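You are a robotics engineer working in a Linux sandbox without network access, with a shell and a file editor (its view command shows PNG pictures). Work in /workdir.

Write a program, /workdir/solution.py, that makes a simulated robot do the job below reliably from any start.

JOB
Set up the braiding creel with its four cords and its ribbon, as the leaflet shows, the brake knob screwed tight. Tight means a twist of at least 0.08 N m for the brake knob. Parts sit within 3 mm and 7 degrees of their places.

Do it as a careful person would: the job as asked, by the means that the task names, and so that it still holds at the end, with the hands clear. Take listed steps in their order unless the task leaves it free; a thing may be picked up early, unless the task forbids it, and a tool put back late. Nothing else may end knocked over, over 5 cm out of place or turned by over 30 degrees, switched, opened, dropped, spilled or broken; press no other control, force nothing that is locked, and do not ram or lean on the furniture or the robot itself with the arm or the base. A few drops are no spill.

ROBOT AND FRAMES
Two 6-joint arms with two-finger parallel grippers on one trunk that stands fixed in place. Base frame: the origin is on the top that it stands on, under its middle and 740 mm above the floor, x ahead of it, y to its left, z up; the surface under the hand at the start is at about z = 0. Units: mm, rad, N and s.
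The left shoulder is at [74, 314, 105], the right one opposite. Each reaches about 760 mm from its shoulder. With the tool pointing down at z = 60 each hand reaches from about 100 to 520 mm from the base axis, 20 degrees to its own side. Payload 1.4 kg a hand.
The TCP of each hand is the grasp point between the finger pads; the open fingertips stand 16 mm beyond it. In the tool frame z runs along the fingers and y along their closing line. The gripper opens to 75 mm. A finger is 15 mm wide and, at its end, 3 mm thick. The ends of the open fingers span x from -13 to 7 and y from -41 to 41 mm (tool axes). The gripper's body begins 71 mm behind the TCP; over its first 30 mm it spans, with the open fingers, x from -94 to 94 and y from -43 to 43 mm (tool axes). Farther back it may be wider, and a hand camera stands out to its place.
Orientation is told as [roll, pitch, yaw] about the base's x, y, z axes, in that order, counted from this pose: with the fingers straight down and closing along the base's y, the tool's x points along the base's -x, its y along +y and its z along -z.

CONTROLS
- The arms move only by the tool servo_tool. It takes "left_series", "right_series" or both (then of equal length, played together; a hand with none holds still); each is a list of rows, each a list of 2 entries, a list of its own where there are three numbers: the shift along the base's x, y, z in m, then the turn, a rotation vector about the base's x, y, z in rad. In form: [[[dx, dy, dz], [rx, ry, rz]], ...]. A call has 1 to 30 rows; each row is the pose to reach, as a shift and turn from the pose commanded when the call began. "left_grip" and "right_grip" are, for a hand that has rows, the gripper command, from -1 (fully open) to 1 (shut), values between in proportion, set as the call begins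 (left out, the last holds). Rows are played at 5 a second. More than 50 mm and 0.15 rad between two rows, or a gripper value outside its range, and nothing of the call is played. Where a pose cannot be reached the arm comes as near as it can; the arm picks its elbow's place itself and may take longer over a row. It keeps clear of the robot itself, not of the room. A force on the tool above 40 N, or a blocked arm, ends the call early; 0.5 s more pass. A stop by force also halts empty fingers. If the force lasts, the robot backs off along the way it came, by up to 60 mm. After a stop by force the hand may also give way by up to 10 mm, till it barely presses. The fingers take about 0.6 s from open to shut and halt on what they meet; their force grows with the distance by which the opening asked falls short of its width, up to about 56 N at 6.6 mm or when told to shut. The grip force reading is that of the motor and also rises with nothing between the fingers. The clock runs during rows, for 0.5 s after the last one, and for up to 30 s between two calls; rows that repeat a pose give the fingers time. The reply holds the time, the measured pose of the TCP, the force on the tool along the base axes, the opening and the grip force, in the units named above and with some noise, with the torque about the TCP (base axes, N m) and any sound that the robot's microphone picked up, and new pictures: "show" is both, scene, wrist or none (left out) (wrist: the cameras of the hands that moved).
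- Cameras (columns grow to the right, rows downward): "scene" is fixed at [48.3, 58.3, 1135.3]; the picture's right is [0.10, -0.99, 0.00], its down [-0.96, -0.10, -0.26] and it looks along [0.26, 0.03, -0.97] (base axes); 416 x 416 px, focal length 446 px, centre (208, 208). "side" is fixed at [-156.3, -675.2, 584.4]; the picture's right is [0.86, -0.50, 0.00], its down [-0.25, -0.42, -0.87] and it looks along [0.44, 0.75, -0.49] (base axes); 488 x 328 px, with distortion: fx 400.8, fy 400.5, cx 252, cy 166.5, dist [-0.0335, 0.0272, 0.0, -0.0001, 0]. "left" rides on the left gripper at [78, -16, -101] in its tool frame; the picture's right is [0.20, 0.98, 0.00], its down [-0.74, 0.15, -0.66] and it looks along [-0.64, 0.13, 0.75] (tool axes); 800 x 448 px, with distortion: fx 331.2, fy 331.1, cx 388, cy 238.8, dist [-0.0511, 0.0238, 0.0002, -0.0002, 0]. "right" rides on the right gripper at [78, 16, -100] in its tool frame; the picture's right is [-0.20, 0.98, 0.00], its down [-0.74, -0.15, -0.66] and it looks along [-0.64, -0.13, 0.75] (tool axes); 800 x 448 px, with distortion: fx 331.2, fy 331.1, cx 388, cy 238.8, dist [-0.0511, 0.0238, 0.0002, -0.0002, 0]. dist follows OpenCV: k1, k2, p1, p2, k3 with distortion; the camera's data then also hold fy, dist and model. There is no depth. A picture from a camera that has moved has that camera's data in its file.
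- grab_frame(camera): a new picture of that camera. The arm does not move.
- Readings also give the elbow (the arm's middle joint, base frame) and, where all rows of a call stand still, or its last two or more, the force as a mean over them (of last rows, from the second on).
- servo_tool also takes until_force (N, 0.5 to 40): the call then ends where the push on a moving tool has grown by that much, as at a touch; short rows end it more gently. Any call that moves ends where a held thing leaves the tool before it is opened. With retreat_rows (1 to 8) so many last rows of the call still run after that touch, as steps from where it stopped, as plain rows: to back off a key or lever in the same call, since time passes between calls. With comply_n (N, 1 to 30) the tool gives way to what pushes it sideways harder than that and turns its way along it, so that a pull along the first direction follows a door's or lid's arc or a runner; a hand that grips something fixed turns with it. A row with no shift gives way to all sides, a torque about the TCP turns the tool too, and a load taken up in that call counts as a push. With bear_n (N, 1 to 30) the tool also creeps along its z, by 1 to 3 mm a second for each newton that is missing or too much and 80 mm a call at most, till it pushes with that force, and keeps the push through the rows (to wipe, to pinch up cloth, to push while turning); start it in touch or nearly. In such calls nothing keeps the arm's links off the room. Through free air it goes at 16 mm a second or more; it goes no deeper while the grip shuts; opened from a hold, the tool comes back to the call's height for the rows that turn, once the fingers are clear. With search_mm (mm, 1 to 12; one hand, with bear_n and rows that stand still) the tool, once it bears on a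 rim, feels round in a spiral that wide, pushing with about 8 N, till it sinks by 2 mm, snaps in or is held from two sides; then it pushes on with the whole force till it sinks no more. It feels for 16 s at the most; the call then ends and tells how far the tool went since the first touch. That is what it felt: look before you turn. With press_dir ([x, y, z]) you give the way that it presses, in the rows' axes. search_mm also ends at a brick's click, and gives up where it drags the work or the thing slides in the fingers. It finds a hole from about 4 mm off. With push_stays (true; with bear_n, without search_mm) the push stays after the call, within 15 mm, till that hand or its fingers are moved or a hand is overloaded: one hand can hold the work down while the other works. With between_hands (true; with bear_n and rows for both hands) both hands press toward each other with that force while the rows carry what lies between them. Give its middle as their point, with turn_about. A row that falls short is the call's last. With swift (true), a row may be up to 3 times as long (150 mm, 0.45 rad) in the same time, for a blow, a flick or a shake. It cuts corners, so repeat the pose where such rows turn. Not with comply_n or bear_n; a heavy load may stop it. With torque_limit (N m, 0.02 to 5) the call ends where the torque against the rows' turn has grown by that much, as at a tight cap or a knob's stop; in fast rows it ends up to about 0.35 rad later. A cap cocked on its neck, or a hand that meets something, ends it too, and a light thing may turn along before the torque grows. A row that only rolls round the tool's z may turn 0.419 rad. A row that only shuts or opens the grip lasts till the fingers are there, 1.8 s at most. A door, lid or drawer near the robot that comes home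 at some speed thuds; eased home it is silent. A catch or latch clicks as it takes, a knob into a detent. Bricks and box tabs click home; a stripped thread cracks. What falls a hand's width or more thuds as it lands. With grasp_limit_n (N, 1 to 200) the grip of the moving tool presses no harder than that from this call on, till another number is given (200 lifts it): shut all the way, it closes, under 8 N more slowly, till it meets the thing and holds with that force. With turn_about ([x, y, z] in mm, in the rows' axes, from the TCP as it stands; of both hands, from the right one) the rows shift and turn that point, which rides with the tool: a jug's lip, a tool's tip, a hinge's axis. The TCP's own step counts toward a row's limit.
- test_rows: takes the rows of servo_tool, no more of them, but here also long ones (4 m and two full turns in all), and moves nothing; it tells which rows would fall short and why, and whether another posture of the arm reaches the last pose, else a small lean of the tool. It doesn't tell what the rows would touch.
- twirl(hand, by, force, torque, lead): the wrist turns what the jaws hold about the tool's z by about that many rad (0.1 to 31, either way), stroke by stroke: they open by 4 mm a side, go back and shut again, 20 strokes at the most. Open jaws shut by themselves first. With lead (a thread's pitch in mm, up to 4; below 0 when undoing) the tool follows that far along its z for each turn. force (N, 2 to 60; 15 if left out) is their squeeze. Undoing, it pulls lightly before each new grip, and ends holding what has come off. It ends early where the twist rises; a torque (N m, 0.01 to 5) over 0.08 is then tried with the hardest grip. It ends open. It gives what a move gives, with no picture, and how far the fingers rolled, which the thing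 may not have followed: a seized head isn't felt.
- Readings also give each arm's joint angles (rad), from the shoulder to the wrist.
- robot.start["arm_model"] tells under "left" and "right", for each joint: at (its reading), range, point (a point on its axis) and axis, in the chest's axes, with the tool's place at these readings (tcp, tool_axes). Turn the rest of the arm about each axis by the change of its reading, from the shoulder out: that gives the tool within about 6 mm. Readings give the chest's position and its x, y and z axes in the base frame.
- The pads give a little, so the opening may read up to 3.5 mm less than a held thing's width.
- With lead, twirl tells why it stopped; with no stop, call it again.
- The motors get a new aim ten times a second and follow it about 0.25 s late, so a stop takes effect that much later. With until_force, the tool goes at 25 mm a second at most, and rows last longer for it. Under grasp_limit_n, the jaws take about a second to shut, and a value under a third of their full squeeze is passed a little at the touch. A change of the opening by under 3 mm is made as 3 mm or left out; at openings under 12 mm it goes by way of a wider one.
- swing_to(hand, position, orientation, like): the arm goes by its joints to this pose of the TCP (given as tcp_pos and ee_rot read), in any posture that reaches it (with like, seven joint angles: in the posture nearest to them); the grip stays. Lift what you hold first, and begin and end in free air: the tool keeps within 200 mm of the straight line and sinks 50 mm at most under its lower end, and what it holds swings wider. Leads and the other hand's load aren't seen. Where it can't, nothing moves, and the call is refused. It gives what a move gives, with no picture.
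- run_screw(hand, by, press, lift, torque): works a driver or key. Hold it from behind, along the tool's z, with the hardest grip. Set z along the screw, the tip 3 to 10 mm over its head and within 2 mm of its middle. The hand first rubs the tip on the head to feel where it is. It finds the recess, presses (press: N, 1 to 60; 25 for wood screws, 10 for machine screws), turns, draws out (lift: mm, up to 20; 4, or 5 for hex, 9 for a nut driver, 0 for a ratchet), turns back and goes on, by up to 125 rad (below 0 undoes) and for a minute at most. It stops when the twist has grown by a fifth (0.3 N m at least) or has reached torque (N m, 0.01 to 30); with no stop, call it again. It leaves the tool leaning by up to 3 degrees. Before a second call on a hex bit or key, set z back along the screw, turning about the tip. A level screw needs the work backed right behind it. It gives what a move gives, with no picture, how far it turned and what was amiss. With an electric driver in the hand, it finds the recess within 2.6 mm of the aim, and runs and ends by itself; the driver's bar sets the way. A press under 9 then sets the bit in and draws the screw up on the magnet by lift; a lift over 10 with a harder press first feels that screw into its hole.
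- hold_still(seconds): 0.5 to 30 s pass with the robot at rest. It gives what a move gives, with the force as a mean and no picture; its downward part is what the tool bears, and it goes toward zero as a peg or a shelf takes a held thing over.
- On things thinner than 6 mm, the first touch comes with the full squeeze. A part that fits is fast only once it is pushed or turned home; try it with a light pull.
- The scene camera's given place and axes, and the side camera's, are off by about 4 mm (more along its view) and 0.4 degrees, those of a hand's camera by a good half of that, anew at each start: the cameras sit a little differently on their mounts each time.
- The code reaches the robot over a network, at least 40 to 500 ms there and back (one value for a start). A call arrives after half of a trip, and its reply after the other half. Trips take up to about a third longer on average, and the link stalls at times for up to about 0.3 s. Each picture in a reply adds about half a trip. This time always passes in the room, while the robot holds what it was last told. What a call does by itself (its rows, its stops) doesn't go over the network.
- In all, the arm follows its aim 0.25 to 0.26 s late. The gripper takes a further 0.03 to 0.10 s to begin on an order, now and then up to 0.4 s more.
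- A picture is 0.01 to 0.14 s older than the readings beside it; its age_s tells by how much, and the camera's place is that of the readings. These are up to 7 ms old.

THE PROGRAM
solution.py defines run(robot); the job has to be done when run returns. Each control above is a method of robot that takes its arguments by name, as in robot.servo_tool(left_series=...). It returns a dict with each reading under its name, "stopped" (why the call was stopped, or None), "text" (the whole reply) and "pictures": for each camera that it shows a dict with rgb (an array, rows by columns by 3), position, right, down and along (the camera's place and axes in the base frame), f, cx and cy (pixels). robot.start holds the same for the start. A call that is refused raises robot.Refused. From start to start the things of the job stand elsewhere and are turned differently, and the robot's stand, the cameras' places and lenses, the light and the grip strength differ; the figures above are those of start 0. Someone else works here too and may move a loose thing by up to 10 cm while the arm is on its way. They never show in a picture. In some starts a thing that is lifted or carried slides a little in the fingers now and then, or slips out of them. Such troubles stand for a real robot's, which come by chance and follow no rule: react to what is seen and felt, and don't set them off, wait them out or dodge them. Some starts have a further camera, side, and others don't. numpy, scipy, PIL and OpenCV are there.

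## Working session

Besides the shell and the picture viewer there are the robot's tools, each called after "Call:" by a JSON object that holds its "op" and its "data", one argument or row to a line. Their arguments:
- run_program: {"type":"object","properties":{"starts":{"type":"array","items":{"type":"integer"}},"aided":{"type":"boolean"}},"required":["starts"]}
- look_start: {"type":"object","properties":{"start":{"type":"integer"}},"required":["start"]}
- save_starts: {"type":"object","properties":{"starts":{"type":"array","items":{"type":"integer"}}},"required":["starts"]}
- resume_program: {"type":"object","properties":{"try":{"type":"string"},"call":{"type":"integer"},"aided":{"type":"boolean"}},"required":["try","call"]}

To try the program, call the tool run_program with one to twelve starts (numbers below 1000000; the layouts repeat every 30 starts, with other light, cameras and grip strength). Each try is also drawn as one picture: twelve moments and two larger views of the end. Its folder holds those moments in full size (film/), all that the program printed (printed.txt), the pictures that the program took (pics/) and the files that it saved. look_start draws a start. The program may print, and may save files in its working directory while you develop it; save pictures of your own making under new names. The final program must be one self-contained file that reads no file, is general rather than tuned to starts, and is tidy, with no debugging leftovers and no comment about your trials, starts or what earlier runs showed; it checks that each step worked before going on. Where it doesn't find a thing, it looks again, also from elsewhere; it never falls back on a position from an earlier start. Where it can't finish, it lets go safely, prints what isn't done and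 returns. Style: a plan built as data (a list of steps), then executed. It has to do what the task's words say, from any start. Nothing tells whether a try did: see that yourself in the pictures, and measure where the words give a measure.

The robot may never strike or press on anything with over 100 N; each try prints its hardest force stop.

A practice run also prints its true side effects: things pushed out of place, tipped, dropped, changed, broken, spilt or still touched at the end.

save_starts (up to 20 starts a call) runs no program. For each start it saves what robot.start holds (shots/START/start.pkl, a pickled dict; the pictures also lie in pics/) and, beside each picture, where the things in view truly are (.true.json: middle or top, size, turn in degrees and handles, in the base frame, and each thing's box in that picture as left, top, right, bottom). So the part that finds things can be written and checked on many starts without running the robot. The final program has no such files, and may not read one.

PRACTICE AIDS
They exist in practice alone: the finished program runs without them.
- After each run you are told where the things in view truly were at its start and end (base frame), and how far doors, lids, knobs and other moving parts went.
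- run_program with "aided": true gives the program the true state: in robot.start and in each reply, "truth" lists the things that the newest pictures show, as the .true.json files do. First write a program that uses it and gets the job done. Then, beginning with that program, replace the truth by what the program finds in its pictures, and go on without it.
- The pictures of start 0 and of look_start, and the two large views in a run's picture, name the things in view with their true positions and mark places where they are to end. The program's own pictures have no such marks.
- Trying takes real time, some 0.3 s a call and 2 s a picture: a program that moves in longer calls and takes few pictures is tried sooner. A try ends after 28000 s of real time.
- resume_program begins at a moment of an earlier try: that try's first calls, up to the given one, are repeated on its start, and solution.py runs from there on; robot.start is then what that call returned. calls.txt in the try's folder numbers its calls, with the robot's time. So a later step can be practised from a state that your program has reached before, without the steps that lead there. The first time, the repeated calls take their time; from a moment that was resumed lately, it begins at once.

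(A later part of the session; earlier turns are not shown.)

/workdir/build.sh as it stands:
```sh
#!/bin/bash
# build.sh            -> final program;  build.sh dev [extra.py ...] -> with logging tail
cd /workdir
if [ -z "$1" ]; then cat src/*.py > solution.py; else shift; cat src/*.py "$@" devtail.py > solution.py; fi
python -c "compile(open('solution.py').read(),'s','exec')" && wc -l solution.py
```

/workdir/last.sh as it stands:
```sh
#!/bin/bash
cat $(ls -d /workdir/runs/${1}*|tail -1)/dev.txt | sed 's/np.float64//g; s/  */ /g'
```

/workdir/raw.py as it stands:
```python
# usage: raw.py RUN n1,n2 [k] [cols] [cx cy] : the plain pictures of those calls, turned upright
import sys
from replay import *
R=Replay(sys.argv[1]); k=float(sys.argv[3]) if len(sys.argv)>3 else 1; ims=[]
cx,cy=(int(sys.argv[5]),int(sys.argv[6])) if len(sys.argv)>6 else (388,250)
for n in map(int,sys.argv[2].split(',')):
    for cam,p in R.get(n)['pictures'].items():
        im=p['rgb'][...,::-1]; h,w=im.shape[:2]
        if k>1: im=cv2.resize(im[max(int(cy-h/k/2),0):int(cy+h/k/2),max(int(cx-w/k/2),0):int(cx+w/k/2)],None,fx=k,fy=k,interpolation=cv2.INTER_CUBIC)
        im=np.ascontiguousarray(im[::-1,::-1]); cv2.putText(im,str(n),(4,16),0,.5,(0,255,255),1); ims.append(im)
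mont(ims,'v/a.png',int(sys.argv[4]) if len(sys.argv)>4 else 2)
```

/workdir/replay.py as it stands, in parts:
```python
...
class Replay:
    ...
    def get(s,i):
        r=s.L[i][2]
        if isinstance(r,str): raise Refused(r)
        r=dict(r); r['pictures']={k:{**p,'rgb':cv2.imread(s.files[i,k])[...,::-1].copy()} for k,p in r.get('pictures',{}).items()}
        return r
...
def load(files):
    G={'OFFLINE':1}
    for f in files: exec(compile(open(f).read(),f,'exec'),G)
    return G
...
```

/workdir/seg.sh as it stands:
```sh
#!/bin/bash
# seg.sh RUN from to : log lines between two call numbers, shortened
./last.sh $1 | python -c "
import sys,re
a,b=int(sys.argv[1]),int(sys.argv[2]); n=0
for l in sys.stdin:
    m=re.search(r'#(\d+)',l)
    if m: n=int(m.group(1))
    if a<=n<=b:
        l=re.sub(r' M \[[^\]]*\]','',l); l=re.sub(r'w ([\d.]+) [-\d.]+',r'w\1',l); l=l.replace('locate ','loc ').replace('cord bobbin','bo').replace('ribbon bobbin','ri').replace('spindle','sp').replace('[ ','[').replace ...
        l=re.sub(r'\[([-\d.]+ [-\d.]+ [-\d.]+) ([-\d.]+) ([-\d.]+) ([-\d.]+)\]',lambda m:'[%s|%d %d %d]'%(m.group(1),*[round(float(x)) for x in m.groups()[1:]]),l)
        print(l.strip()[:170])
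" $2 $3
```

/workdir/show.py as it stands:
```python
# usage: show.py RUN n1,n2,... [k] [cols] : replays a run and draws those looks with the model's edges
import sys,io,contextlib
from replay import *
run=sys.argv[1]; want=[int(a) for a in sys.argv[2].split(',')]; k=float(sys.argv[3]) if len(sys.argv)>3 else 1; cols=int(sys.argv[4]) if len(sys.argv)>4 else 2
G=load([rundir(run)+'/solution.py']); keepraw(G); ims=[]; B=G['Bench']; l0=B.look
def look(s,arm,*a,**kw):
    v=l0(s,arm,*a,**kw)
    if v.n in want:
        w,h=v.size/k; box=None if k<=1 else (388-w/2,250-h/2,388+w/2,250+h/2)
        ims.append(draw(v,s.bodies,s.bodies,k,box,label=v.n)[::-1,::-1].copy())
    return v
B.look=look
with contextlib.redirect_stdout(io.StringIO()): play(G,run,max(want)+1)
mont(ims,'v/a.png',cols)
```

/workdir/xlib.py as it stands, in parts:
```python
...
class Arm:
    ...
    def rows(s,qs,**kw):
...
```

```bash
cd /workdir && grep "^4:" v/p_new.txt | tr '|' '\n' | grep " sp"; grep -E "^===== #[0-9]+ spindle|found spindle" runs/048_start424/dev.txt | cut -c1-150; ./build.sh dev xc.py
```

```text
 spL t24 p10 r-2/-21 c0.4 [126 227] 139/139 m203 163/163 m235 
 spL t16 p10 r5/5 c0.2 [110 140] 128/132 m286 149/155 m338 
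 spL t88 p10 r5/-84 c9.2>[ -44 -148] az-150 [-9 82] 138/138 m390 189/191 m389 
 spR t-60 p10 r16/60 c7.9>[-125 -115] az-45 [ -44 -148] 136/136 m589 128/128 m595 
 spL t8 p10 r-4/-2 c0.0 [-125 -115] 126/126 m484 149/149 m491 
   found spindle [110.8 139.9   9.4] True err [ 0.8 -0.1 -0.6] tilt 0/0
   found spindle [126.9 226.8   9.1] True err [ 0.9 -0.  -0.9] tilt 3/0
   found spindle [168.6 317.3  -0.1] True err [ 0.6  0.3 -0.1] tilt 0/0
   found spindle [ 37.1 117.8  12.4] False err [-0.1 -0.3  0.2] tilt 62/62
   found spindle [168.3 317.   -0. ] True err [ 0.3 -0.  -0. ] tilt 0/0
   found spindle [110.4 139.9   9.4] True err [ 0.4 -0.1 -0.6] tilt 0/0
   found spindle [126.2 235.2  24. ] True err [-0.4 -0.1 -0.1] tilt 97/97
   found spindle [ 37.2 117.9  12.4] False err [-0.1 -0.3  0.1] tilt 62/62
===== #281 spindle L t24 p10 r5/-20 c0.4 [168 317   0]>[112 -12  17] seat 2s
===== #305 spindle L t16 p10 r6/6 c0.2 [110 140   9]>[66 40 17] seat 1s
===== #326 spindle L t-60 p10 r89/54 c7.8 [ 37 118  12]>[-125  175    9] 6s
===== #341 spindle L t8 p10 r4/-1 c0.0 [-125  172    9]>[-66  40  17] seat 0s
===== #363 spindle L t110 p10 r74/-62 c9.8 [126 235  24]>[ -53 -139   24] 53s
===== #380 spindle R t-60 p10 r-20/74 c7.8 [ -53 -137   24]>[ -65 -115    9] 3s
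===== #399 spindle L t8 p10 r4/-2 c0.0 [ -67 -113    9]>[-112  -12   17] seat 0s
1947 solution.py
```

Call:
{"op": "run_program", "data": {
  "starts": [454,429,430,431,432,433],
  "aided": true
}}

```text
start 454: the program ran to its end; ended at 1467 s after 561 calls; force stops 0; side effects: none; picture: runs/049_start454/film.png
truly, at the start (base frame, mm): creel base middle [390.0, 110.0, 61.0], turned 0.0 degrees; creel spindle middle [516.0, 337.0, 52.0], turned 79.0 degrees; cord bobbin middle [573.0, 356.0, 25.0], turned -70.0 degrees; creel spindle middle [419.0, 192.0, 32.0], turned -39.0 degrees; cord bobbin middle [302.0, 359.0, 34.0], turned 90.0 degrees; creel spindle middle [558.0, 427.0, 42.0], turned -170.0 degrees; cord bobbin middle [278.0, 219.0, 34.0], turned -176.0 degrees; creel spindle middle [500.0, 250.0, 52.0], turned -90.0 degrees; cord bobbin middle [356.0, 270.0, 34.0], turned -172.0 degrees; ribbon bobbin middle [465.0, -334.0, 18.0], turned 97.0 degrees; brake disc middle [331.0, -328.0, 15.0], turned 76.0 degrees; guide comb middle [460.0, -225.0, 36.0], turned -90.0 degrees; brake knob middle [301.0, -185.0, 20.0], turned -61.0 degrees; blue work board middle [390.0, 50.0, 13.0], turned -90.0 degrees; napkin middle [325.0, 613.0, 19.0], its own corners [[330.0, 726.0, 1.0], [367.0, 634.0, 1.0], [285.0, 519.0, 1.0], [240.0, 672.0, 1.0]], 33% lying open; leaflet middle [671.0, 71.0, 133.0], turned -92.0 degrees
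truly, at the end (base frame, mm): creel base middle [389.0, 111.0, 61.0], turned 0.0 degrees; creel spindle middle [323.0, 151.0, 59.0], turned 134.0 degrees; cord bobbin middle [278.0, 99.0, 68.0], turned -112.0 degrees; creel spindle middle [278.0, 98.0, 59.0], turned 92.0 degrees; cord bobbin middle [455.0, 151.0, 68.0], turned 65.0 degrees; creel spindle middle [501.0, 99.0, 59.0], turned 106.0 degrees; cord bobbin middle [323.0, 152.0, 68.0], turned -180.0 degrees; creel spindle middle [455.0, 151.0, 59.0], turned -107.0 degrees; cord bobbin middle [502.0, 100.0, 68.0], turned 147.0 degrees; ribbon bobbin middle [390.0, 125.0, 82.0], turned 101.0 degrees; brake disc middle [390.0, 126.0, 97.0], turned 148.0 degrees; guide comb middle [389.0, 57.0, 60.0], turned 180.0 degrees; brake knob middle [389.0, 126.0, 113.0], turned -33.0 degrees; napkin middle [325.0, 613.0, 19.0], its own corners [[330.0, 726.0, 1.0], [367.0, 634.0, 1.0], [285.0, 519.0, 1.0], [240.0, 672.0, 1.0]], 33% lying open
Looking again: the spindle is not where it was
The creel is set up.

start 429: the program ran to its end; ended at 3617 s after 1258 calls; force stops 0; side effects: none; picture: runs/049_start429/film.png
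truly, at the start (base frame, mm): creel base middle [390.0, 110.0, 61.0], turned 0.0 degrees; creel spindle middle [463.0, 441.0, 51.0], turned 163.0 degrees; cord bobbin middle [528.0, 395.0, 34.0], turned -106.0 degrees; creel spindle middle [421.0, 214.0, 51.0], turned 47.0 degrees; cord bobbin middle [331.0, 410.0, 34.0], turned -76.0 degrees; creel spindle middle [457.0, 398.0, 51.0], turned -78.0 degrees; cord bobbin middle [272.0, 258.0, 34.0], turned -54.0 degrees; creel spindle middle [502.0, 191.0, 33.0], turned 157.0 degrees; cord bobbin middle [345.0, 250.0, 34.0], turned -90.0 degrees; ribbon bobbin middle [295.0, -228.0, 18.0], turned 107.0 degrees; brake disc middle [517.0, -199.0, 15.0], turned 78.0 degrees; guide comb middle [460.0, -225.0, 36.0], turned -90.0 degrees; brake knob middle [445.0, -337.0, 20.0], turned -143.0 degrees; napkin middle [325.0, 613.0, 19.0], its own corners [[330.0, 726.0, 1.0], [367.0, 634.0, 1.0], [285.0, 519.0, 1.0], [240.0, 672.0, 1.0]], 33% lying open; blue work board middle [390.0, 50.0, 13.0], turned -90.0 degrees; leaflet middle [670.0, 58.0, 133.0], turned -90.0 degrees
truly, at the end (base frame, mm): creel base middle [397.0, 120.0, 61.0], turned -3.0 degrees; creel spindle middle [509.0, 103.0, 59.0], turned 140.0 degrees; cord bobbin middle [323.0, -53.0, 31.0], turned 89.0 degrees; creel spindle middle [466.0, 157.0, 59.0], turned 63.0 degrees; cord bobbin middle [510.0, 103.0, 68.0], turned -143.0 degrees; creel spindle middle [333.0, 164.0, 59.0], turned -166.0 degrees; cord bobbin middle [272.0, 258.0, 34.0], turned -55.0 degrees; creel spindle middle [285.0, 114.0, 59.0], turned 69.0 degrees; cord bobbin middle [465.0, 157.0, 68.0], turned -94.0 degrees; ribbon bobbin middle [398.0, 134.0, 82.0], turned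 124.0 degrees; brake disc middle [397.0, 134.0, 97.0], turned 109.0 degrees; guide comb middle [460.0, -225.0, 36.0], turned -90.0 degrees; brake knob middle [398.0, 135.0, 113.0], turned -83.0 degrees; napkin middle [325.0, 613.0, 19.0], its own corners [[330.0, 726.0, 1.0], [367.0, 634.0, 1.0], [285.0, 519.0, 1.0], [240.0, 672.0, 1.0]], 33% lying open
Looking again: the cord bobbin does not sit in its place
Looking again: the left arm was stopped: stopped in row 4 (left hand): the held thing left the tool; the commanded pose is now the measured one
Looking again: no spindle is to be seen
Looking again: the cord bobbin does not sit in its place
Looking again: no spindle is to be seen
Looking again: no spindle is to be seen
Looking again: the spindle is not where it was
Not done: the four spindles in their holes; the four cord bobbins on the spindles; the comb in its slot

start 430: the program ran to its end; ended at 922 s after 425 calls; force stops 0; side effects: none; picture: runs/049_start430/film.png
truly, at the start (base frame, mm): creel base middle [390.0, 110.0, 61.0], turned 0.0 degrees; creel spindle middle [558.0, 349.0, 42.0], turned -66.0 degrees; cord bobbin middle [455.0, 419.0, 34.0], turned -114.0 degrees; creel spindle middle [430.0, 250.0, 52.0], turned -90.0 degrees; cord bobbin middle [354.0, 422.0, 34.0], turned 23.0 degrees; creel spindle middle [538.0, 462.0, 51.0], turned 170.0 degrees; cord bobbin middle [312.0, 341.0, 34.0], turned 83.0 degrees; creel spindle middle [500.0, 250.0, 52.0], turned -90.0 degrees; cord bobbin middle [363.0, 260.0, 34.0], turned -76.0 degrees; ribbon bobbin middle [335.0, -237.0, 18.0], turned -4.0 degrees; brake disc middle [343.0, -327.0, 15.0], turned -81.0 degrees; guide comb middle [460.0, -225.0, 36.0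], turned -90.0 degrees; brake knob middle [293.0, -145.0, 20.0], turned -112.0 degrees; blue work board middle [390.0, 50.0, 13.0], turned -90.0 degrees; napkin middle [325.0, 613.0, 19.0], its own corners [[330.0, 726.0, 1.0], [367.0, 634.0, 1.0], [285.0, 519.0, 1.0], [240.0, 672.0, 1.0]], 33% lying open; purple work board middle [550.0, 115.0, -182.0], turned -90.0 degrees
truly, at the end (base frame, mm): creel base middle [390.0, 110.0, 61.0], turned 0.0 degrees; creel spindle middle [278.0, 98.0, 59.0], turned -120.0 degrees; cord bobbin middle [501.0, 98.0, 68.0], turned -174.0 degrees; creel spindle middle [324.0, 150.0, 59.0], turned -105.0 degrees; cord bobbin middle [278.0, 98.0, 68.0], turned -41.0 degrees; creel spindle middle [502.0, 98.0, 59.0], turned 101.0 degrees; cord bobbin middle [455.0, 150.0, 68.0], turned 62.0 degrees; creel spindle middle [456.0, 150.0, 59.0], turned -81.0 degrees; cord bobbin middle [323.0, 150.0, 68.0], turned -103.0 degrees; ribbon bobbin middle [391.0, 124.0, 82.0], turned -3.0 degrees; brake disc middle [390.0, 125.0, 97.0], turned 4.0 degrees; guide comb middle [390.0, 57.0, 60.0], turned 180.0 degrees; brake knob middle [390.0, 125.0, 113.0], turned -86.0 degrees; napkin middle [325.0, 613.0, 19.0], its own corners [[330.0, 726.0, 1.0], [367.0, 634.0, 1.0], [285.0, 519.0, 1.0], [240.0, 672.0, 1.0]], 33% lying open
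The creel is set up.

start 431: the program ran to its end; ended at 1133 s after 479 calls; force stops 0; side effects: none; picture: runs/049_start431/film.png
truly, at the start (base frame, mm): creel base middle [390.0, 110.0, 61.0], turned 0.0 degrees; creel spindle middle [430.0, 310.0, 52.0], turned -90.0 degrees; cord bobbin middle [483.0, 439.0, 34.0], turned -26.0 degrees; creel spindle middle [533.0, 232.0, 51.0], turned 106.0 degrees; cord bobbin middle [275.0, 390.0, 34.0], turned -65.0 degrees; creel spindle middle [537.0, 331.0, 51.0], turned -154.0 degrees; cord bobbin middle [258.0, 230.0, 34.0], turned 117.0 degrees; creel spindle middle [499.0, -68.0, 51.0], turned 41.0 degrees; cord bobbin middle [352.0, 245.0, 34.0], turned -163.0 degrees; ribbon bobbin middle [362.0, -356.0, 18.0], turned 119.0 degrees; brake disc middle [471.0, -384.0, 15.0], turned -126.0 degrees; guide comb middle [460.0, -225.0, 36.0], turned -90.0 degrees; brake knob middle [421.0, -263.0, 20.0], turned 101.0 degrees; blue work board middle [390.0, 50.0, 13.0], turned -90.0 degrees; napkin middle [325.0, 613.0, 19.0], its own corners [[330.0, 726.0, 1.0], [367.0, 634.0, 1.0], [285.0, 519.0, 1.0], [240.0, 672.0, 1.0]], 33% lying open; leaflet middle [674.0, -57.0, 133.0], turned -91.0 degrees
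truly, at the end (base frame, mm): creel base middle [390.0, 110.0, 61.0], turned 0.0 degrees; creel spindle middle [456.0, 150.0, 59.0], turned -114.0 degrees; cord bobbin middle [456.0, 151.0, 68.0], turned -64.0 degrees; creel spindle middle [502.0, 98.0, 59.0], turned 56.0 degrees; cord bobbin middle [279.0, 98.0, 68.0], turned -125.0 degrees; creel spindle middle [324.0, 150.0, 59.0], turned 177.0 degrees; cord bobbin middle [324.0, 151.0, 68.0], turned 99.0 degrees; cord bobbin middle [503.0, 97.0, 68.0], turned 153.0 degrees; ribbon bobbin middle [391.0, 126.0, 82.0], turned -151.0 degrees; brake disc middle [391.0, 124.0, 97.0], turned -54.0 degrees; guide comb middle [390.0, 57.0, 60.0], turned -180.0 degrees; brake knob middle [390.0, 125.0, 113.0], turned 167.0 degrees; napkin middle [325.0, 613.0, 19.0], its own corners [[330.0, 726.0, 1.0], [367.0, 634.0, 1.0], [285.0, 519.0, 1.0], [240.0, 672.0, 1.0]], 33% lying open
Looking again: the brake knob is not where it was
The creel is set up.

start 432: the program ran to its end; ended at 939 s after 455 calls; force stops 0; side effects: none; picture: runs/049_start432/film.png
truly, at the start (base frame, mm): creel base middle [340.0, 160.0, 61.0], turned 0.0 degrees; creel spindle middle [496.0, 407.0, 51.0], turned -20.0 degrees; cord bobbin middle [417.0, 502.0, 34.0], turned -98.0 degrees; creel spindle middle [313.0, 64.0, 51.0], turned 83.0 degrees; cord bobbin middle [243.0, 463.0, 34.0], turned -55.0 degrees; creel spindle middle [478.0, 520.0, 51.0], turned 20.0 degrees; cord bobbin middle [321.0, 418.0, 34.0], turned 8.0 degrees; creel spindle middle [483.0, 295.0, 51.0], turned -27.0 degrees; cord bobbin middle [265.0, 302.0, 34.0], turned -93.0 degrees; ribbon bobbin middle [344.0, -177.0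, 18.0], turned -126.0 degrees; brake disc middle [242.0, -256.0, 15.0], turned -71.0 degrees; guide comb middle [410.0, -175.0, 36.0], turned -90.0 degrees; brake knob middle [322.0, -252.0, 20.0], turned -89.0 degrees; napkin middle [275.0, 663.0, 19.0], its own corners [[280.0, 776.0, 1.0], [317.0, 684.0, 1.0], [235.0, 569.0, 1.0], [190.0, 722.0, 1.0]], 33% lying open; blue work board middle [340.0, 100.0, 13.0], turned -90.0 degrees
truly, at the end (base frame, mm): creel base middle [339.0, 161.0, 61.0], turned 0.0 degrees; creel spindle middle [451.0, 148.0, 59.0], turned -43.0 degrees; cord bobbin middle [452.0, 149.0, 68.0], turned -142.0 degrees; creel spindle middle [406.0, 201.0, 59.0], turned 114.0 degrees; cord bobbin middle [406.0, 201.0, 68.0], turned -117.0 degrees; creel spindle middle [227.0, 149.0, 59.0], turned -60.0 degrees; cord bobbin middle [227.0, 149.0, 68.0], turned -55.0 degrees; creel spindle middle [273.0, 200.0, 59.0], turned -61.0 degrees; cord bobbin middle [272.0, 200.0, 68.0], turned -124.0 degrees; ribbon bobbin middle [340.0, 175.0, 82.0], turned -113.0 degrees; brake disc middle [340.0, 175.0, 97.0], turned 8.0 degrees; guide comb middle [340.0, 107.0, 60.0], turned 180.0 degrees; brake knob middle [339.0, 176.0, 113.0], turned -4.0 degrees; napkin middle [275.0, 663.0, 19.0], its own corners [[280.0, 776.0, 1.0], [317.0, 684.0, 1.0], [235.0, 569.0, 1.0], [190.0, 722.0, 1.0]], 33% lying open
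The creel is set up.

start 433: the program ran to its end; ended at 1403 s after 539 calls; force stops 0; side effects: none; picture: runs/049_start433/film.png
truly, at the start (base frame, mm): creel base middle [390.0, 110.0, 61.0], turned 0.0 degrees; creel spindle middle [439.0, 473.0, 51.0], turned -158.0 degrees; cord bobbin middle [561.0, 397.0, 32.0], turned -130.0 degrees; creel spindle middle [526.0, -35.0, 51.0], turned 119.0 degrees; cord bobbin middle [351.0, 347.0, 34.0], turned -30.0 degrees; creel spindle middle [480.0, 418.0, 51.0], turned -147.0 degrees; cord bobbin middle [323.0, 421.0, 34.0], turned 153.0 degrees; creel spindle middle [539.0, 178.0, 17.0], turned 60.0 degrees; cord bobbin middle [333.0, 247.0, 34.0], turned 38.0 degrees; ribbon bobbin middle [313.0, -271.0, 18.0], turned -134.0 degrees; brake disc middle [319.0, -388.0, 15.0], turned -38.0 degrees; guide comb middle [460.0, -225.0, 36.0], turned -90.0 degrees; brake knob middle [509.0, -288.0, 20.0], turned -122.0 degrees; napkin middle [325.0, 613.0, 19.0], its own corners [[330.0, 726.0, 1.0], [367.0, 634.0, 1.0], [285.0, 519.0, 1.0], [240.0, 672.0, 1.0]], 33% lying open; blue work board middle [390.0, 50.0, 13.0], turned -90.0 degrees; leaflet middle [664.0, 58.0, 133.0], turned -90.0 degrees
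truly, at the end (base frame, mm): creel base middle [390.0, 111.0, 61.0], turned 0.0 degrees; creel spindle middle [456.0, 151.0, 59.0], turned 155.0 degrees; cord bobbin middle [278.0, 98.0, 68.0], turned 154.0 degrees; cord bobbin middle [502.0, 98.0, 68.0], turned -84.0 degrees; creel spindle middle [502.0, 98.0, 59.0], turned 148.0 degrees; cord bobbin middle [455.0, 151.0, 68.0], turned 113.0 degrees; creel spindle middle [278.0, 98.0, 59.0], turned 153.0 degrees; cord bobbin middle [323.0, 151.0, 68.0], turned 20.0 degrees; ribbon bobbin middle [391.0, 126.0, 82.0], turned -92.0 degrees; brake disc middle [389.0, 125.0, 97.0], turned 47.0 degrees; guide comb middle [389.0, 58.0, 60.0], turned -180.0 degrees; brake knob middle [390.0, 126.0, 113.0], turned -40.0 degrees; napkin middle [325.0, 613.0, 19.0], its own corners [[330.0, 726.0, 1.0], [367.0, 634.0, 1.0], [285.0, 519.0, 1.0], [240.0, 672.0, 1.0]], 33% lying open
The creel is set up.
```

```bash
cd /workdir; grep -E "^=====|seated|found" runs/049_start429/dev.txt | awk '/cord bobbin L|cord bobbin R/{f=1} f' | sed 's/  */ /g' | cut -c1-200 | head -90
```

```text
===== #361 cord bobbin L t24 p44 r1/-20 c0.4 [138 285 9]>[112 -12 43] seat 2s
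===== TROUBLE #404 the cord bobbin does not sit in its place
 seated bobbin 389/442 e knob 229/331 e disc 247/285 pindle 76/323 pindle 289/406 pindle 318/406 pindle 279/358
===== survey #447 56s leaflet [182. -52. 0.]
 found comb [ 70.2 -333.9 9.3] True err [-0.1 1.1 0.3] tilt 0/1
 found cord bobbin [-59.1 299.6 8.9] True err [-0.1 -0.4 -0.1] tilt 0/0
 found cord bobbin [-118.4 147.4 9.4] True err [-0.4 -0.6 0.4] tilt 0/0
 found cord bobbin [-45.6 139.8 9.3] True err [-0.6 -0.2 0.3] tilt 0/0
 found cord bobbin [103.1 -27.4 55.5] True err [-1. 1.8 0.3] tilt 90/90
 found spindle [126.8 -18.7 27.4] True err [-1.3 1.1 10.4] tilt 1/0
===== #447 cord bobbin L t-78 p44 r-15/53 c1.8 [103 -27 55]>[ -40 -160 31] 7s
===== #466 spindle L t24 p10 r-13/-20 c0.5 [127 -19 27]>[112 -12 17] seat 1s
===== TROUBLE #479 the left arm was stopped: stopped in row 4 (left hand): the held thing left the tool; the commanded pose is now the measured one
===== TROUBLE #482 the spindle has left the fingers
 seated bobbin 284/375 e knob 168/255 e disc 200/249 pindle 49/351 pindle 48/314 pindle 190/277
===== survey #618 111s leaflet [183. -53. -0.]
 found comb [ 70.2 -335.2 8.8] True err [-0.1 -0.1 -0.2] tilt 0/1
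 found cord bobbin [-58.9 299.7 9.2] True err [ 0.1 -0.3 0.2] tilt 0/0
 found cord bobbin [-117.6 147.5 8.9] True err [ 0.4 -0.5 -0.1] tilt 0/0
 found cord bobbin [-44.6 139.8 9. ] True err [ 0.4 -0.2 -0. ] tilt 0/0
 found cord bobbin [ -91.6 -162.7 31.4] True err [0.4 0.1 0.5] tilt 90/90
 found spindle [-60.6 35. 47. ] True err [ 0.4 -0.5 -0.7] tilt 97/96
 found spindle [171.8 97.5 15. ] True err [-0.9 -1.2 -0.1] tilt 97/97
===== #618 spindle R t-60 p10 r-27/69 c11.2 [-61 35 47]>[ -5 -115 9] 27s
===== #637 spindle L t24 p10 r-2/-24 c0.4 [ -9 -111 9]>[113 -13 17] seat 1s
===== #663 spindle L t98 p10 r-79/-81 c19.4 [172 97 15]>[ 67 -94 24] 28s
===== #681 spindle R t-60 p10 r-23/69 c8.4 [ 72 -100 24]>[ -5 -115 9] 3s
===== #703 spindle L t16 p10 r-2/2 c0.2 [ -7 -115 9]>[70 41 17] seat 1s
===== TROUBLE #730 no spindle is to be seen
 seated bobbin 398/447 e knob 216/314 e disc 264/295 pindle 291/365 pindle 211/310 pindle 282/392
===== survey #780 55s leaflet [183. -53. -0.]
 found comb [ 70.4 -334.9 8.9] True err [ 0.2 0.2 -0.1] tilt 0/0
 found cord bobbin [-59.3 299.2 9.4] True err [-0.3 -0.8 0.4] tilt 0/0
 found cord bobbin [-117.9 146.6 9.4] True err [ 0.1 -1.4 0.4] tilt 0/0
 found cord bobbin [-44.9 138.9 9.2] True err [ 0.1 -1.1 0.2] tilt 0/0
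 found cord bobbin [ -91.4 -162.9 30.8] True err [ 0.6 -0.1 -0.2] tilt 90/90
 found spindle [137.8 -25.4 27.1] False err [-0.3 -0.2 -0.5] tilt 9/9
===== #780 spindle L t42 p10 r-29/-4 c5.7 [138 -25 27]>[-125 -115 9] 8s
===== #801 spindle L t8 p10 r-4/-6 c0.0 [-124 -113 9]>[-61 50 17] seat 0s
===== #823 cord bobbin L t24 p44 r-5/-25 c0.6 [-59 299 9]>[113 -13 43] seat 2s
===== #850 cord bobbin L t16 p44 r-6/1 c0.2 [-45 139 9]>[70 41 43] seat 1s
===== TROUBLE #878 the cord bobbin does not sit in its place
 seated bobbin 274/428 e knob 162/280 e disc 183/278 pindle 149/353 pindle 38/83 pindle 118/392 bobbin 225/531 pindle 222/398
===== survey #1015 145s leaflet [183. -53. -0.]
 found comb [ 69.7 -335.8 8.8] True err [-0.4 -0.8 -0.2] tilt 0/0
 found cord bobbin [-119.3 143.9 8.9] True err [-1.3 -4.2 -0.1] tilt 0/0
 found cord bobbin [ -42.5 -166.5 31. ] True err [-0.5 -3.1 -0. ] tilt 90/90
 found cord bobbin [72.9 44.6 47.6] False err [-2.6 -2.4 4.6] tilt 0/1
===== TROUBLE #1015 no spindle is to be seen
 seated bobbin 290/447 e knob 179/310 e disc 194/285 pindle 182/370 pindle 40/81 bobbin 225/553 pindle 251/395
===== survey #1172 133s leaflet [184. -54. -0.]
 found comb [ 70.7 -335.7 8.2] True err [ 0.4 -0.6 -0.8] tilt 0/1
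 found cord bobbin [-120.6 143.6 9.3] True err [-2.6 -4.5 0.3] tilt 0/0
 found cord bobbin [ -91.7 -165.9 30.7] True err [ 0.3 -3.2 -0.2] tilt 90/90
 found cord bobbin [75.9 47.4 43.1] False err [0.6 0.3 0.1] tilt 0/1
===== TROUBLE #1172 no spindle is to be seen
 seated bobbin 265/447 e knob 168/311 e disc 186/290 pindle 144/365 pindle 36/77 bobbin 235/566 pindle 232/399
===== survey #1249 81s leaflet [184. -54. -0.]
 found comb [ 69.8 -336. 8.9] True err [-0.5 -1. -0.1] tilt 0/1
 found cord bobbin [-119.4 143.6 8.7] True err [-1.4 -4.4 -0.3] tilt 0/0
 found cord bobbin [ -91.7 -165.9 31.1] True err [ 0.3 -3.3 0.1] tilt 90/90
 found cord bobbin [70.3 42.9 50.2] True err [-4.4 -3.6 7.2] tilt 0/1
 found spindle [150.9 -0.4 35. ] False err [ 15. -24.7 -1.7] tilt 0/58
===== #1249 spindle R t-16 p10 r-4/-89 c8.5 [151 0 35]>[ -5 -205 9] 5s
===== TROUBLE #1254 the spindle is not where it was
```

```bash
cd /workdir && ./seg.sh 049_start429 361 405 | cut -c1-170 | grep -v "^loc" ; python show.py 049_start429 376,378,382,386,397,400 1 2
```

```text
look l #361 [0.6 -0.1 -0.|0 -1 -2] 452/524
===== #361 bo L t24 p44 r1/-20 c0.4 [138 285 9]>[112 -12 43] seat 2s
look l #363 [0.6 0.6 0.1|-1 3 3] 139/146
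#364 miss [-1.7 -1.2 -1.|3 2 0] F [0.5 0.0 0.3] w59.9
look l #365 [0.2 0.1 0.2|0 2 2] 201/219
#366 miss [-1. -0.9 -1.4|0 5 2] F [-1.9 0.1 0.4] w59.9
#367 miss [0.8 -0.6 1.1|1 -4 1] F [-0.6 -0.7 -0.6] w59.9
#368 grip F [0.7 0.3 0.3] w42.6
look l #369 [-0. -0.7 -0.7|0 2 -1] 196/216 held 59/183 [138.8 284.7 7.6]err [-0.1 0.7 -1.4] tilt 0/0
regard [139.1 284.7 9.7] err [0.2 0.7 0.7] tilt 0/0
look l #372 [-0.2 -0.4 -0.1|0 -1 0] 260/285 held 157/218 [113.9 -14.9 116.9]err [-0.4 -0.8 -0.1] tilt 1/1
regard [114. -14.9 117.] err [-0.3 -0.8 -0.] tilt 1/1
#373 miss [-0.5 0.6 -0.6|4 4 -2] F [3.3 -1.5 1.3] w42.6 [111.3 -11.2 109.4]
#374 miss [-1.8 0.8 -1.|2 2 0] F [2.9 -1.1 0.5] w42.6 [110.1 -11.1 106.]
look l #375 [-0.1 0. -0.8|-1 1 -1] 288/321 held 161/218 [111.2 -12. 106.5]err [0.1 -0. -0.5] tilt 0/0
regard [111.3 -12. 106.7] err [0.2 0. -0.3] tilt 0/0
#376 miss [-0.9 -0. 1.1|-2 0 1] F [-1.7 0.9 -1.0] w42.6 [111.1 -12.1 106.1]
#377 miss [-0.7 -0.4 -1.|0 3 1] F [0.3 -0.3 0.2] w42.6 [111.1 -12.4 102.]
#378 miss [0.6 -1.6 2.5|-8 -7 -1] F [2.5 -1.5 1.2] w43.1 [112.9 -14. 94.5]
=== entered #378 bo calls 9 inject [0. 0. 0.]
#379 miss [1.3 -0.3 -1.8|-7 -3 -2] F [-3.1 0.7 -0.8] w43.1 [113.4 -12.6 93.7]
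#380 miss [4.3 -1.4 9.5|-12 -29 2] F [1.9 -0.7 2.1] w42.8 [117.5 -13.9 92.2]
#381 miss [2.5 -0.3 -0.5|-2 -4 4] F [-2.7 1.6 -1.7] w42.8 [114.6 -12.4 92.7]
#382 miss [3. -1.4 9.9|-14 -33 0] F [2.4 -1.0 1.3] w42.8 [116.3 -14. 90.2]
#383 miss [3.4 -0.9 -1.1|-3 -5 2] F [-3.2 1.5 -1.5] w42.8 [115.6 -13. 90.1]
#384 miss [4. -1.8 10.|-12 -29 1] F [2.7 -0.4 0.7] w42.8 [117.2 -14.3 88.3]
#385 miss [0.8 0.6 -1.2|0 -5 0] F [-3.6 0.7 -1.0] w42.6 [113. -11.4 88.2]
#386 miss [3.3 -0.8 10.1|-10 -27 2] F [2.3 -0.5 4.5] w42.8 [116.4 -13.2 86.6]
#387 miss [1. 0.6 -1.1|-2 -6 2] F [-3.2 2.2 -0.8] w42.6 [113.2 -11.4 86.5]
#388 miss [2.4 -0.4 10.1|-7 -27 2] F [1.9 -0.7 2.3] w42.8 [115.4 -12.6 84.8]
#389 miss [1.1 0.3 -0.6|-2 0 0] F [-3.7 0.6 -1.8] w42.6 [113.1 -11.8 85.2]
#390 miss [2.5 0.7 9.2|-3 -28 2] F [1.9 -0.4 0.6] w42.8 [115.6 -11.4 82.1]
#391 miss [1.6 1.5 -0.7|-3 -11 1] F [-2.7 1.5 -2.1] w42.8 [114. -10.6 82.4]
#392 miss [6.3 -0.5 5.7|-5 -33 7] F [2.2 0.1 3.2] w42.6 [119.7 -12.7 75.9]
#393 miss [5.5 0.5 0.|2 -19 5] F [-2.1 2.7 -1.1] w42.6 [118.2 -11.4 77.]
#394 miss [5.2 1. 11.|0 -34 5] F [4.1 -0.4 1.9] w43.1 [118.6 -11. 75.]
#395 miss [0.2 1.3 -0.4|-1 1 -1] F [-2.6 1.2 -1.8] w42.8 [118.8 -9.7 74.6]
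#396 grip F [-1.1 -0.2 -0.5] w59.6 [120.2 -10.3 76.9]
look l #398 [-0.6 1.8 -0.2|-4 0 0] 201/231
look l #400 [-0.6 1.3 -0.3|-1 0 1] 286/327
look r #404 [-1.2 0.6 -1.1|6 -5 2] 342/376
===== TROUBLE #404 the bo does not sit in its place
```

```bash
cd /workdir && ./seg.sh 049_start429 850 879 | cut -c1-170 | grep -v "^loc"
```

```text
look l #850 [0.1 -0.3 0.4|4 2 1] 194/298
===== #850 bo L t16 p44 r-6/1 c0.2 [-45 139 9]>[70 41 43] seat 1s
look l #852 [-2.4 -1.1 0.2|5 -2 -4] 255/427
#853 miss [1. -1. 3.3|-3 -9 0] F [1.6 0.5 0.2] w60.2
#854 miss [-1.2 0.1 -0.3|-1 2 3] F [0.2 -0.6 1.1] w60.2
look l #855 [-0.4 0.2 0.4|0 2 -5] 249/362
#856 miss [0.4 -0.6 0.5|-3 1 0] F [-0.4 -0.4 0.9] w60.2
#857 grip F [-0.2 0.2 2.2] w42.6
look l #858 [0.1 -0. 0.3|2 2 0] 233/347 held 101/151 [-48.9 135.8 9.4]err [-4. -4.3 0.4] tilt 0/0
regard [-48.9 135.3 9.4] err [-4. -4.7 0.4] tilt 0/0
look l #861 [0.7 2.3 3.2|1 1 -6] 250/349 held 148/208 [73. 45. 116.6]err [-4. -2. 3.6] tilt 0/0
regard [72.9 44.8 116.2] err [-4.1 -2.3 3.2] tilt 0/0
#862 miss [1.5 1.3 -2.9|1 5 1] F [3.0 -0.7 1.2] w42.6 [71.8 42.7 107.1]
#863 miss [0.7 1.1 -0.6|0 3 1] F [2.4 -0.4 0.4] w42.6 [71. 42.5 106.3]
look l #864 [0. 1.5 0.6|-2 1 -3] 271/368 held 151/209 [70.8 43.3 106.8]err [-4.1 -1.6 3.8] tilt 0/0
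regard [70.9 43.1 106.7] err [-4. -1.9 3.7] tilt 0/0
#865 miss [0.9 0.3 1.|-3 0 -2] F [2.5 -0.4 1.0] w42.6 [71.3 41.5 106.]
#866 miss [-0.2 0. -1.|-1 4 -1] F [1.8 0.0 1.0] w42.6 [70.1 41.4 101.9]
#867 miss [-1.2 -0.9 -0.2|5 -2 2] F [2.3 -1.0 0.5] w42.6 [69.3 40.7 91.8]
=== entered #867 bo calls 9 inject [0. 0. 0.]
#868 miss [-1.6 -1. 1.6|1 -6 1] F [2.6 -0.6 0.6] w42.6 [69.1 40.4 81.5]
#869 miss [-1.3 -0.1 -1.8|4 -2 -2] F [0.4 -1.0 0.0] w42.6 [69.2 41.4 67.7]
#870 miss [-0.8 1.3 -4.2|1 1 3] F [0.3 -1.2 -0.4] w42.6 [69.6 42.7 51.5]
#871 miss [0.4 2. 3.8|9 -6 4] F [0.0 0.6 6.2] w42.6 [71.1 43.8 45.3]
#872 grip F [0.1 0.4 1.9] w59.6 [70.1 44. 41.]
look l #874 [0.2 2.7 1.3|-4 3 -10] 306/387
look l #876 [-1.7 -4. -1.2|7 -9 -2] 204/306
look l #878 [0.2 1.5 4.4|-3 3 -8] 279/399
===== TROUBLE #878 the bo does not sit in its place
```

```bash
cd /workdir && python raw.py 049_start429 375,398,400,404 1 2; python - <<'EOF'
import pickle
L=pickle.load(open('runs/049_start429/log.pkl','rb'))
for i in (359,361,372,375,398,400,404,408):
    r=L[i][2]
    for t in r.get('truth') or []:
        c=t['centre']
        if abs(c[0]-502)<30 and abs(c[1]-98)<30 or t['name']=='creel base': print(i,t['name'],c,t.get('tilt'),t.get('yaw'))
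EOF
```

```text
359 creel base [390.0, 111.0, 61.0] 0 0.0
359 creel spindle [502.0, 99.0, 59.0] 0 -138.0
361 creel base [390.0, 111.0, 61.0] 0 0.0
361 creel spindle [502.0, 99.0, 59.0] 0 -138.0
372 creel base [390.0, 111.0, 61.0] 0 0.0
372 cord bobbin [504.0, 96.0, 142.0] 1 -165.0
372 creel spindle [502.0, 99.0, 59.0] 0 -138.0
375 creel base [390.0, 111.0, 61.0] 0 0.0
375 cord bobbin [501.0, 98.0, 132.0] 0 -165.0
375 creel spindle [502.0, 99.0, 59.0] 0 -138.0
398 creel base [391.0, 110.0, 61.0] 0 0.0
398 cord bobbin [475.0, 97.0, 55.0] 90 50.0
398 creel spindle [518.0, 90.0, 59.0] 0 177.0
400 creel base [391.0, 110.0, 61.0] 0 0.0
400 cord bobbin [475.0, 97.0, 55.0] 90 50.0
400 creel spindle [518.0, 90.0, 59.0] 1 177.0
404 creel base [391.0, 110.0, 61.0] 0 0.0
404 cord bobbin [475.0, 97.0, 55.0] 90 50.0
404 creel spindle [518.0, 90.0, 59.0] 1 177.0
408 creel base [391.0, 110.0, 61.0] 0 0.0
408 cord bobbin [475.0, 97.0, 55.0] 90 50.0
408 creel spindle [518.0, 90.0, 59.0] 1 177.0
```

View /workdir/v/a.png

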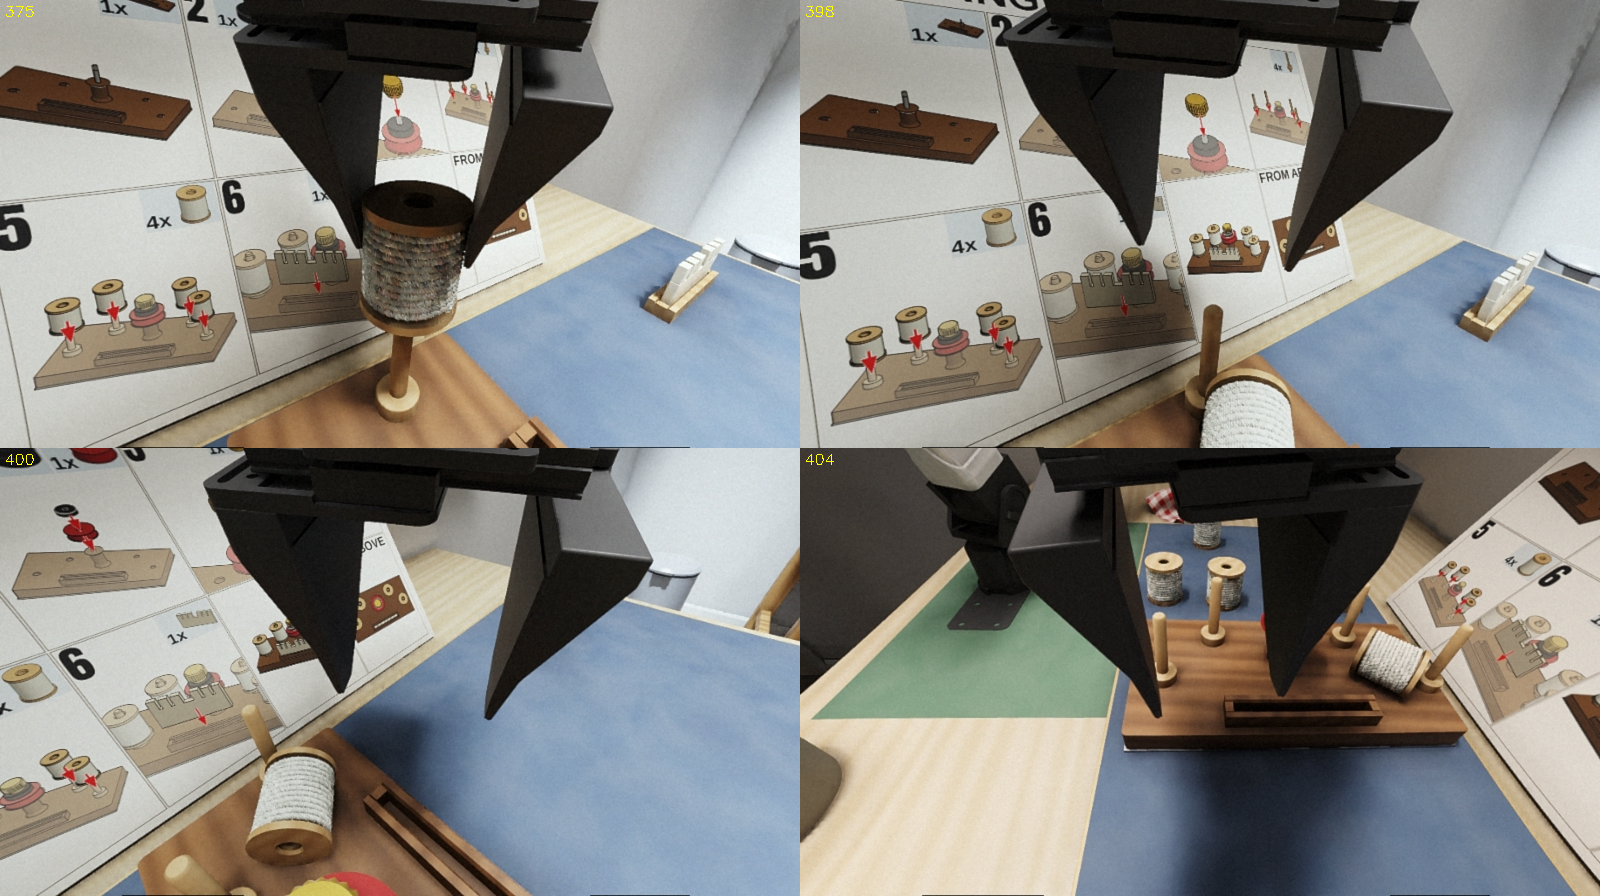

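```bash
cd /workdir && cat xs4.py; cat > t69.py <<'EOF'
# all bobbin insertions in the logs: misses of the descents
import glob,re,numpy as np
num=lambda s:np.array([float(x) for x in re.findall(r'-?\d+\.?\d*(?:e-?\d+)?',s)])
for d in sorted(glob.glob('runs/04[5-9]*')+glob.glob('runs/05*')):
    try: L=open(d+'/dev.txt').read().split('\n')
    except: continue
    out=[]; n=0
    for i,l in enumerate(L):
        if l.startswith('=== entered') and 'cord bobbin' in l:
            n+=1; rows=[]
            for m in L[i-1:i+40]:
                if ' grip ' in m or 'TROUBLE' in m: break
                if ' miss ' in m: rows.append(num(m))
            calls=int(re.search(r'calls (\d+)',l).group(1))
            blocked=[r for r in rows if r[3]>7]
            if blocked or calls>10: out.append('  %s seat%d calls %d first miss %s w%.1f/%.0fN feet %s'%(l.split()[2],rows[0][-3],calls,rows[0][1:4],rows[0][-5],rows[0][-4],[int(r[-1]) for r in rows]))
    print(d[5:],n); print('\n'.join(out)) if out else None
EOF
python t69.py | cut -c1-200
```

```text
def main(robot):
    global INJECT,INJ
    instrument(robot)
    w=Worker(robot,[s for _,ss in PLAN for s in ss]); B=w.bench; k0=int(robot.start['left_tcp_pos'][0]*10); i=[3,3,2,0][k0%4]
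    w.wake(); seat=PLAN[4][1][i]
    for _ in range(4):
        try: w.survey(); w.fill([PLAN[3][1][i]]); w.fill([seat]); break
        except Trouble: w.free_hands()
    part=[p for p in B.parts if p.seat is seat][0]; INJECT=True; INJ=(0.8,2.4); good=0
    part.seat=None; c0=Planner(B,w.arms,part).carry(part.T,seat.T,seat)
    for k in range(26):
        part.seat=None; c=replace(c0); arm=c.arm
        try:
            w.take(c); w.rise(arm,72); w.insert(arm,c.goal,seat); good+=1
        except Trouble as e: print('cycle',k,e); break
    print('seat',i,'good',good)
045_start168 27
  #117 seat-63 calls 27 first miss [ 0.2 -0.1  1.7] w43.2/27N feet [93, 81, 69, 56, 45, 41]
  #197 seat-66 calls 15 first miss [-0.1  0.6  0.6] w43.2/26N feet [92, 80, 67, 55, 44, 44]
  #252 seat-65 calls 15 first miss [ 0.6 -0.4  0.1] w43.2/27N feet [92, 80, 68, 57, 44, 46, 44]
  #297 seat-64 calls 27 first miss [-0.1 -0.2  0.2] w43.2/27N feet [92, 79, 66, 53, 41]
  #364 seat-63 calls 27 first miss [ 0.3 -0.5  0.4] w43.2/27N feet [92, 80, 68, 53, 41]
  #431 seat-62 calls 27 first miss [ 0.8 -0.5  1. ] w42.9/27N feet [93, 82, 72, 73, 61, 65, 50, 51, 44]
  #503 seat-62 calls 27 first miss [ 1.  -0.8  1.1] w42.9/27N feet [93, 81, 69, 57, 46, 42]
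  #546 seat-64 calls 27 first miss [-0.3 -0.2  0.4] w42.9/27N feet [92, 79, 66, 54, 42]
  #588 seat-63 calls 27 first miss [0.  0.2 0.3] w42.9/27N feet [92, 80, 68, 56, 45, 41]
  #733 seat-63 calls 27 first miss [ 0.4 -0.4  0.6] w42.7/27N feet [92, 81, 69, 57, 45, 41]
  #776 seat-63 calls 27 first miss [-0.  -0.  -0.2] w42.7/28N feet [91, 77, 65, 53, 41]
  #812 seat-68 calls 21 first miss [-0.3 -0.2  0.4] w42.7/27N feet [92, 81, 68, 56, 44, 44]
  #849 seat-68 calls 21 first miss [-0.2  0.3 -0.4] w42.7/28N feet [91, 79, 67, 54, 44]
  #934 seat-67 calls 21 first miss [0.4 0.8 0.7] w42.7/28N feet [92, 81, 71, 59, 48, 44]
045_start170 27
  #269 seat-111 calls 15 first miss [ 0.3 -0.1  0.7] w42.4/26N feet [92, 80, 68, 55, 43, 42]
  #312 seat-110 calls 27 first miss [ 0.4  0.1 -0.3] w42.6/25N feet [91, 79, 66, 54, 43]
  #401 seat-114 calls 21 first miss [-0.5  0.1 -1.1] w42.6/27N feet [90, 80, 68, 56, 44, 44]
  #575 seat-108 calls 81 first miss [-0.3 -1.   0.5] w42.6/26N feet [92, 80, 68, 57, 45, 42]
  #639 seat-113 calls 21 first miss [ 0.2  0.1 -0.2] w42.6/26N feet [91, 79, 66, 54, 44]
  #675 seat-114 calls 21 first miss [-0.6 -0.2 -0. ] w42.6/26N feet [92, 79, 67, 55, 45, 44]
  #820 seat-109 calls 27 first miss [ 0.6 -0.2  0.2] w42.6/26N feet [92, 79, 67, 54, 42]
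  #862 seat-110 calls 27 first miss [-0.4  0.1 -0. ] w42.6/26N feet [92, 78, 66, 53, 41]
  #934 seat-109 calls 57 first miss [-0.6 -0.2 -0.5] w42.6/26N feet [91, 79, 68, 56, 45, 41]
045_start173 27
  #116 seat-63 calls 27 first miss [ 0.7 -0.8  0.7] w42.9/25N feet [92, 81, 68, 57, 45, 42]
  #147 seat-64 calls 15 first miss [ 1.5 -0.3  0.7] w42.9/25N feet [92, 92, 80, 68, 57, 45, 43]
  #217 seat-63 calls 27 first miss [ 0.4 -0.2  1.1] w42.6/25N feet [93, 81, 70, 57, 45, 42]
  #273 seat-67 calls 39 first miss [-1.6  0.7  2.2] w42.6/25N feet [94, 95, 93, 94, 94, 93, 94, 79, 65, 53, 41]
  #321 seat-63 calls 27 first miss [0.1 0.  2.1] w42.6/24N feet [94, 80, 68, 57, 44, 40]
  #365 seat-62 calls 27 first miss [0.7 0.3 0.4] w42.6/25N feet [92, 81, 70, 61, 63, 50, 41]
  #399 seat-65 calls 15 first miss [ 0.7 -0.3  1.5] w42.9/25N feet [93, 81, 69, 56, 44, 42]
  #494 seat-64 calls 27 first miss [-0.9  0.   0.3] w42.6/26N feet [92, 79, 65, 53, 40]
  #543 seat-64 calls 33 first miss [ 1.5 -0.2  2.5] w42.6/26N feet [94, 96, 82, 71, 60, 60, 50, 52, 41]
  #631 seat-63 calls 69 first miss [ 0.2 -0.8  1. ] w42.6/26N feet [93, 82, 71, 59, 47, 39]
  #720 seat-65 calls 15 first miss [0.5 0.7 0.5] w42.6/26N feet [92, 81, 71, 59, 47, 43]
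  #764 seat-63 calls 27 first miss [-0.1 -0.5  0.5] w42.6/25N feet [92, 78, 66, 52, 40]
  #789 seat-67 calls 9 first miss [-1.6  0.4  1.5] w42.1/26N feet [93, 93, 82, 82, 71, 71, 58, 59, 57, 58]
  #868 seat-63 calls 57 first miss [-0.5 -1.3  0.4] w42.6/25N feet [92, 93, 80, 67, 56, 45, 42]
  #900 seat-66 calls 15 first miss [0.  0.9 0.7] w42.6/26N feet [92, 81, 70, 58, 46, 46, 42]
  #1031 seat-65 calls 15 first miss [ 0.4 -0.3  0.2] w42.6/25N feet [92, 80, 67, 54, 42]
  #1075 seat-63 calls 27 first miss [0.3 0.1 0.6] w42.6/25N feet [92, 77, 66, 52, 40]
045_start179 27
  #179 seat113 calls 27 first miss [-0.8  0.8 -0.1] w42.9/28N feet [91, 80, 68, 52, 42]
  #253 seat114 calls 27 first miss [ 0.3  0.3 -0.6] w43.1/28N feet [91, 79, 67, 55, 45, 41]
  #410 seat116 calls 57 first miss [ 0.7  0.  -1.2] w42.9/29N feet [90, 78, 65, 53, 43]
  #471 seat113 calls 15 first miss [ 1.1 -0.5  1.6] w43.1/29N feet [93, 83, 71, 60, 44, 42]
  #515 seat113 calls 27 first miss [-0.5  0.5  0.3] w43.1/28N feet [92, 80, 70, 59, 47, 43]
  #583 seat109 calls 21 first miss [-0.2  0.9  1.7] w42.8/24N feet [93, 84, 70, 58, 44, 44, 44]
  #673 seat114 calls 69 first miss [0.3 0.2 0.6] w42.4/28N feet [92, 80, 68, 57, 48, 40]
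  #713 seat110 calls 21 first miss [ 0.4  0.2 -1. ] w42.6/30N feet [91, 77, 64, 52, 43]
  #829 seat110 calls 21 first miss [ 0.7  0.3 -0.4] w42.6/29N feet [91, 78, 66, 53, 43]
  #887 seat110 calls 15 first miss [-1.1  0.1 -0.5] w42.8/24N feet [91, 82, 68, 56, 42, 43]
  #1034 seat106 calls 51 first miss [-1.6 -1.2 -1. ] w42.6/29N feet [91, 91, 78, 67, 53, 44]
046_start173 4
046_start176 4
046_start183 4
046_start193 4
046_start204 4
046_start209 4
048_start420 4
048_start422 4
048_start424 4
048_start426 4
048_start427 5
048_start428 4
049_start429 3
  #378 seat112 calls 9 first miss [ 0.6 -1.6  2.5] w43.1/26N feet [94, 93, 92, 92, 90, 90, 88, 88, 86, 86, 84, 85, 82, 82, 75, 77, 75, 74]
049_start430 4
049_start431 4
049_start432 4
049_start433 4
049_start454 4
```

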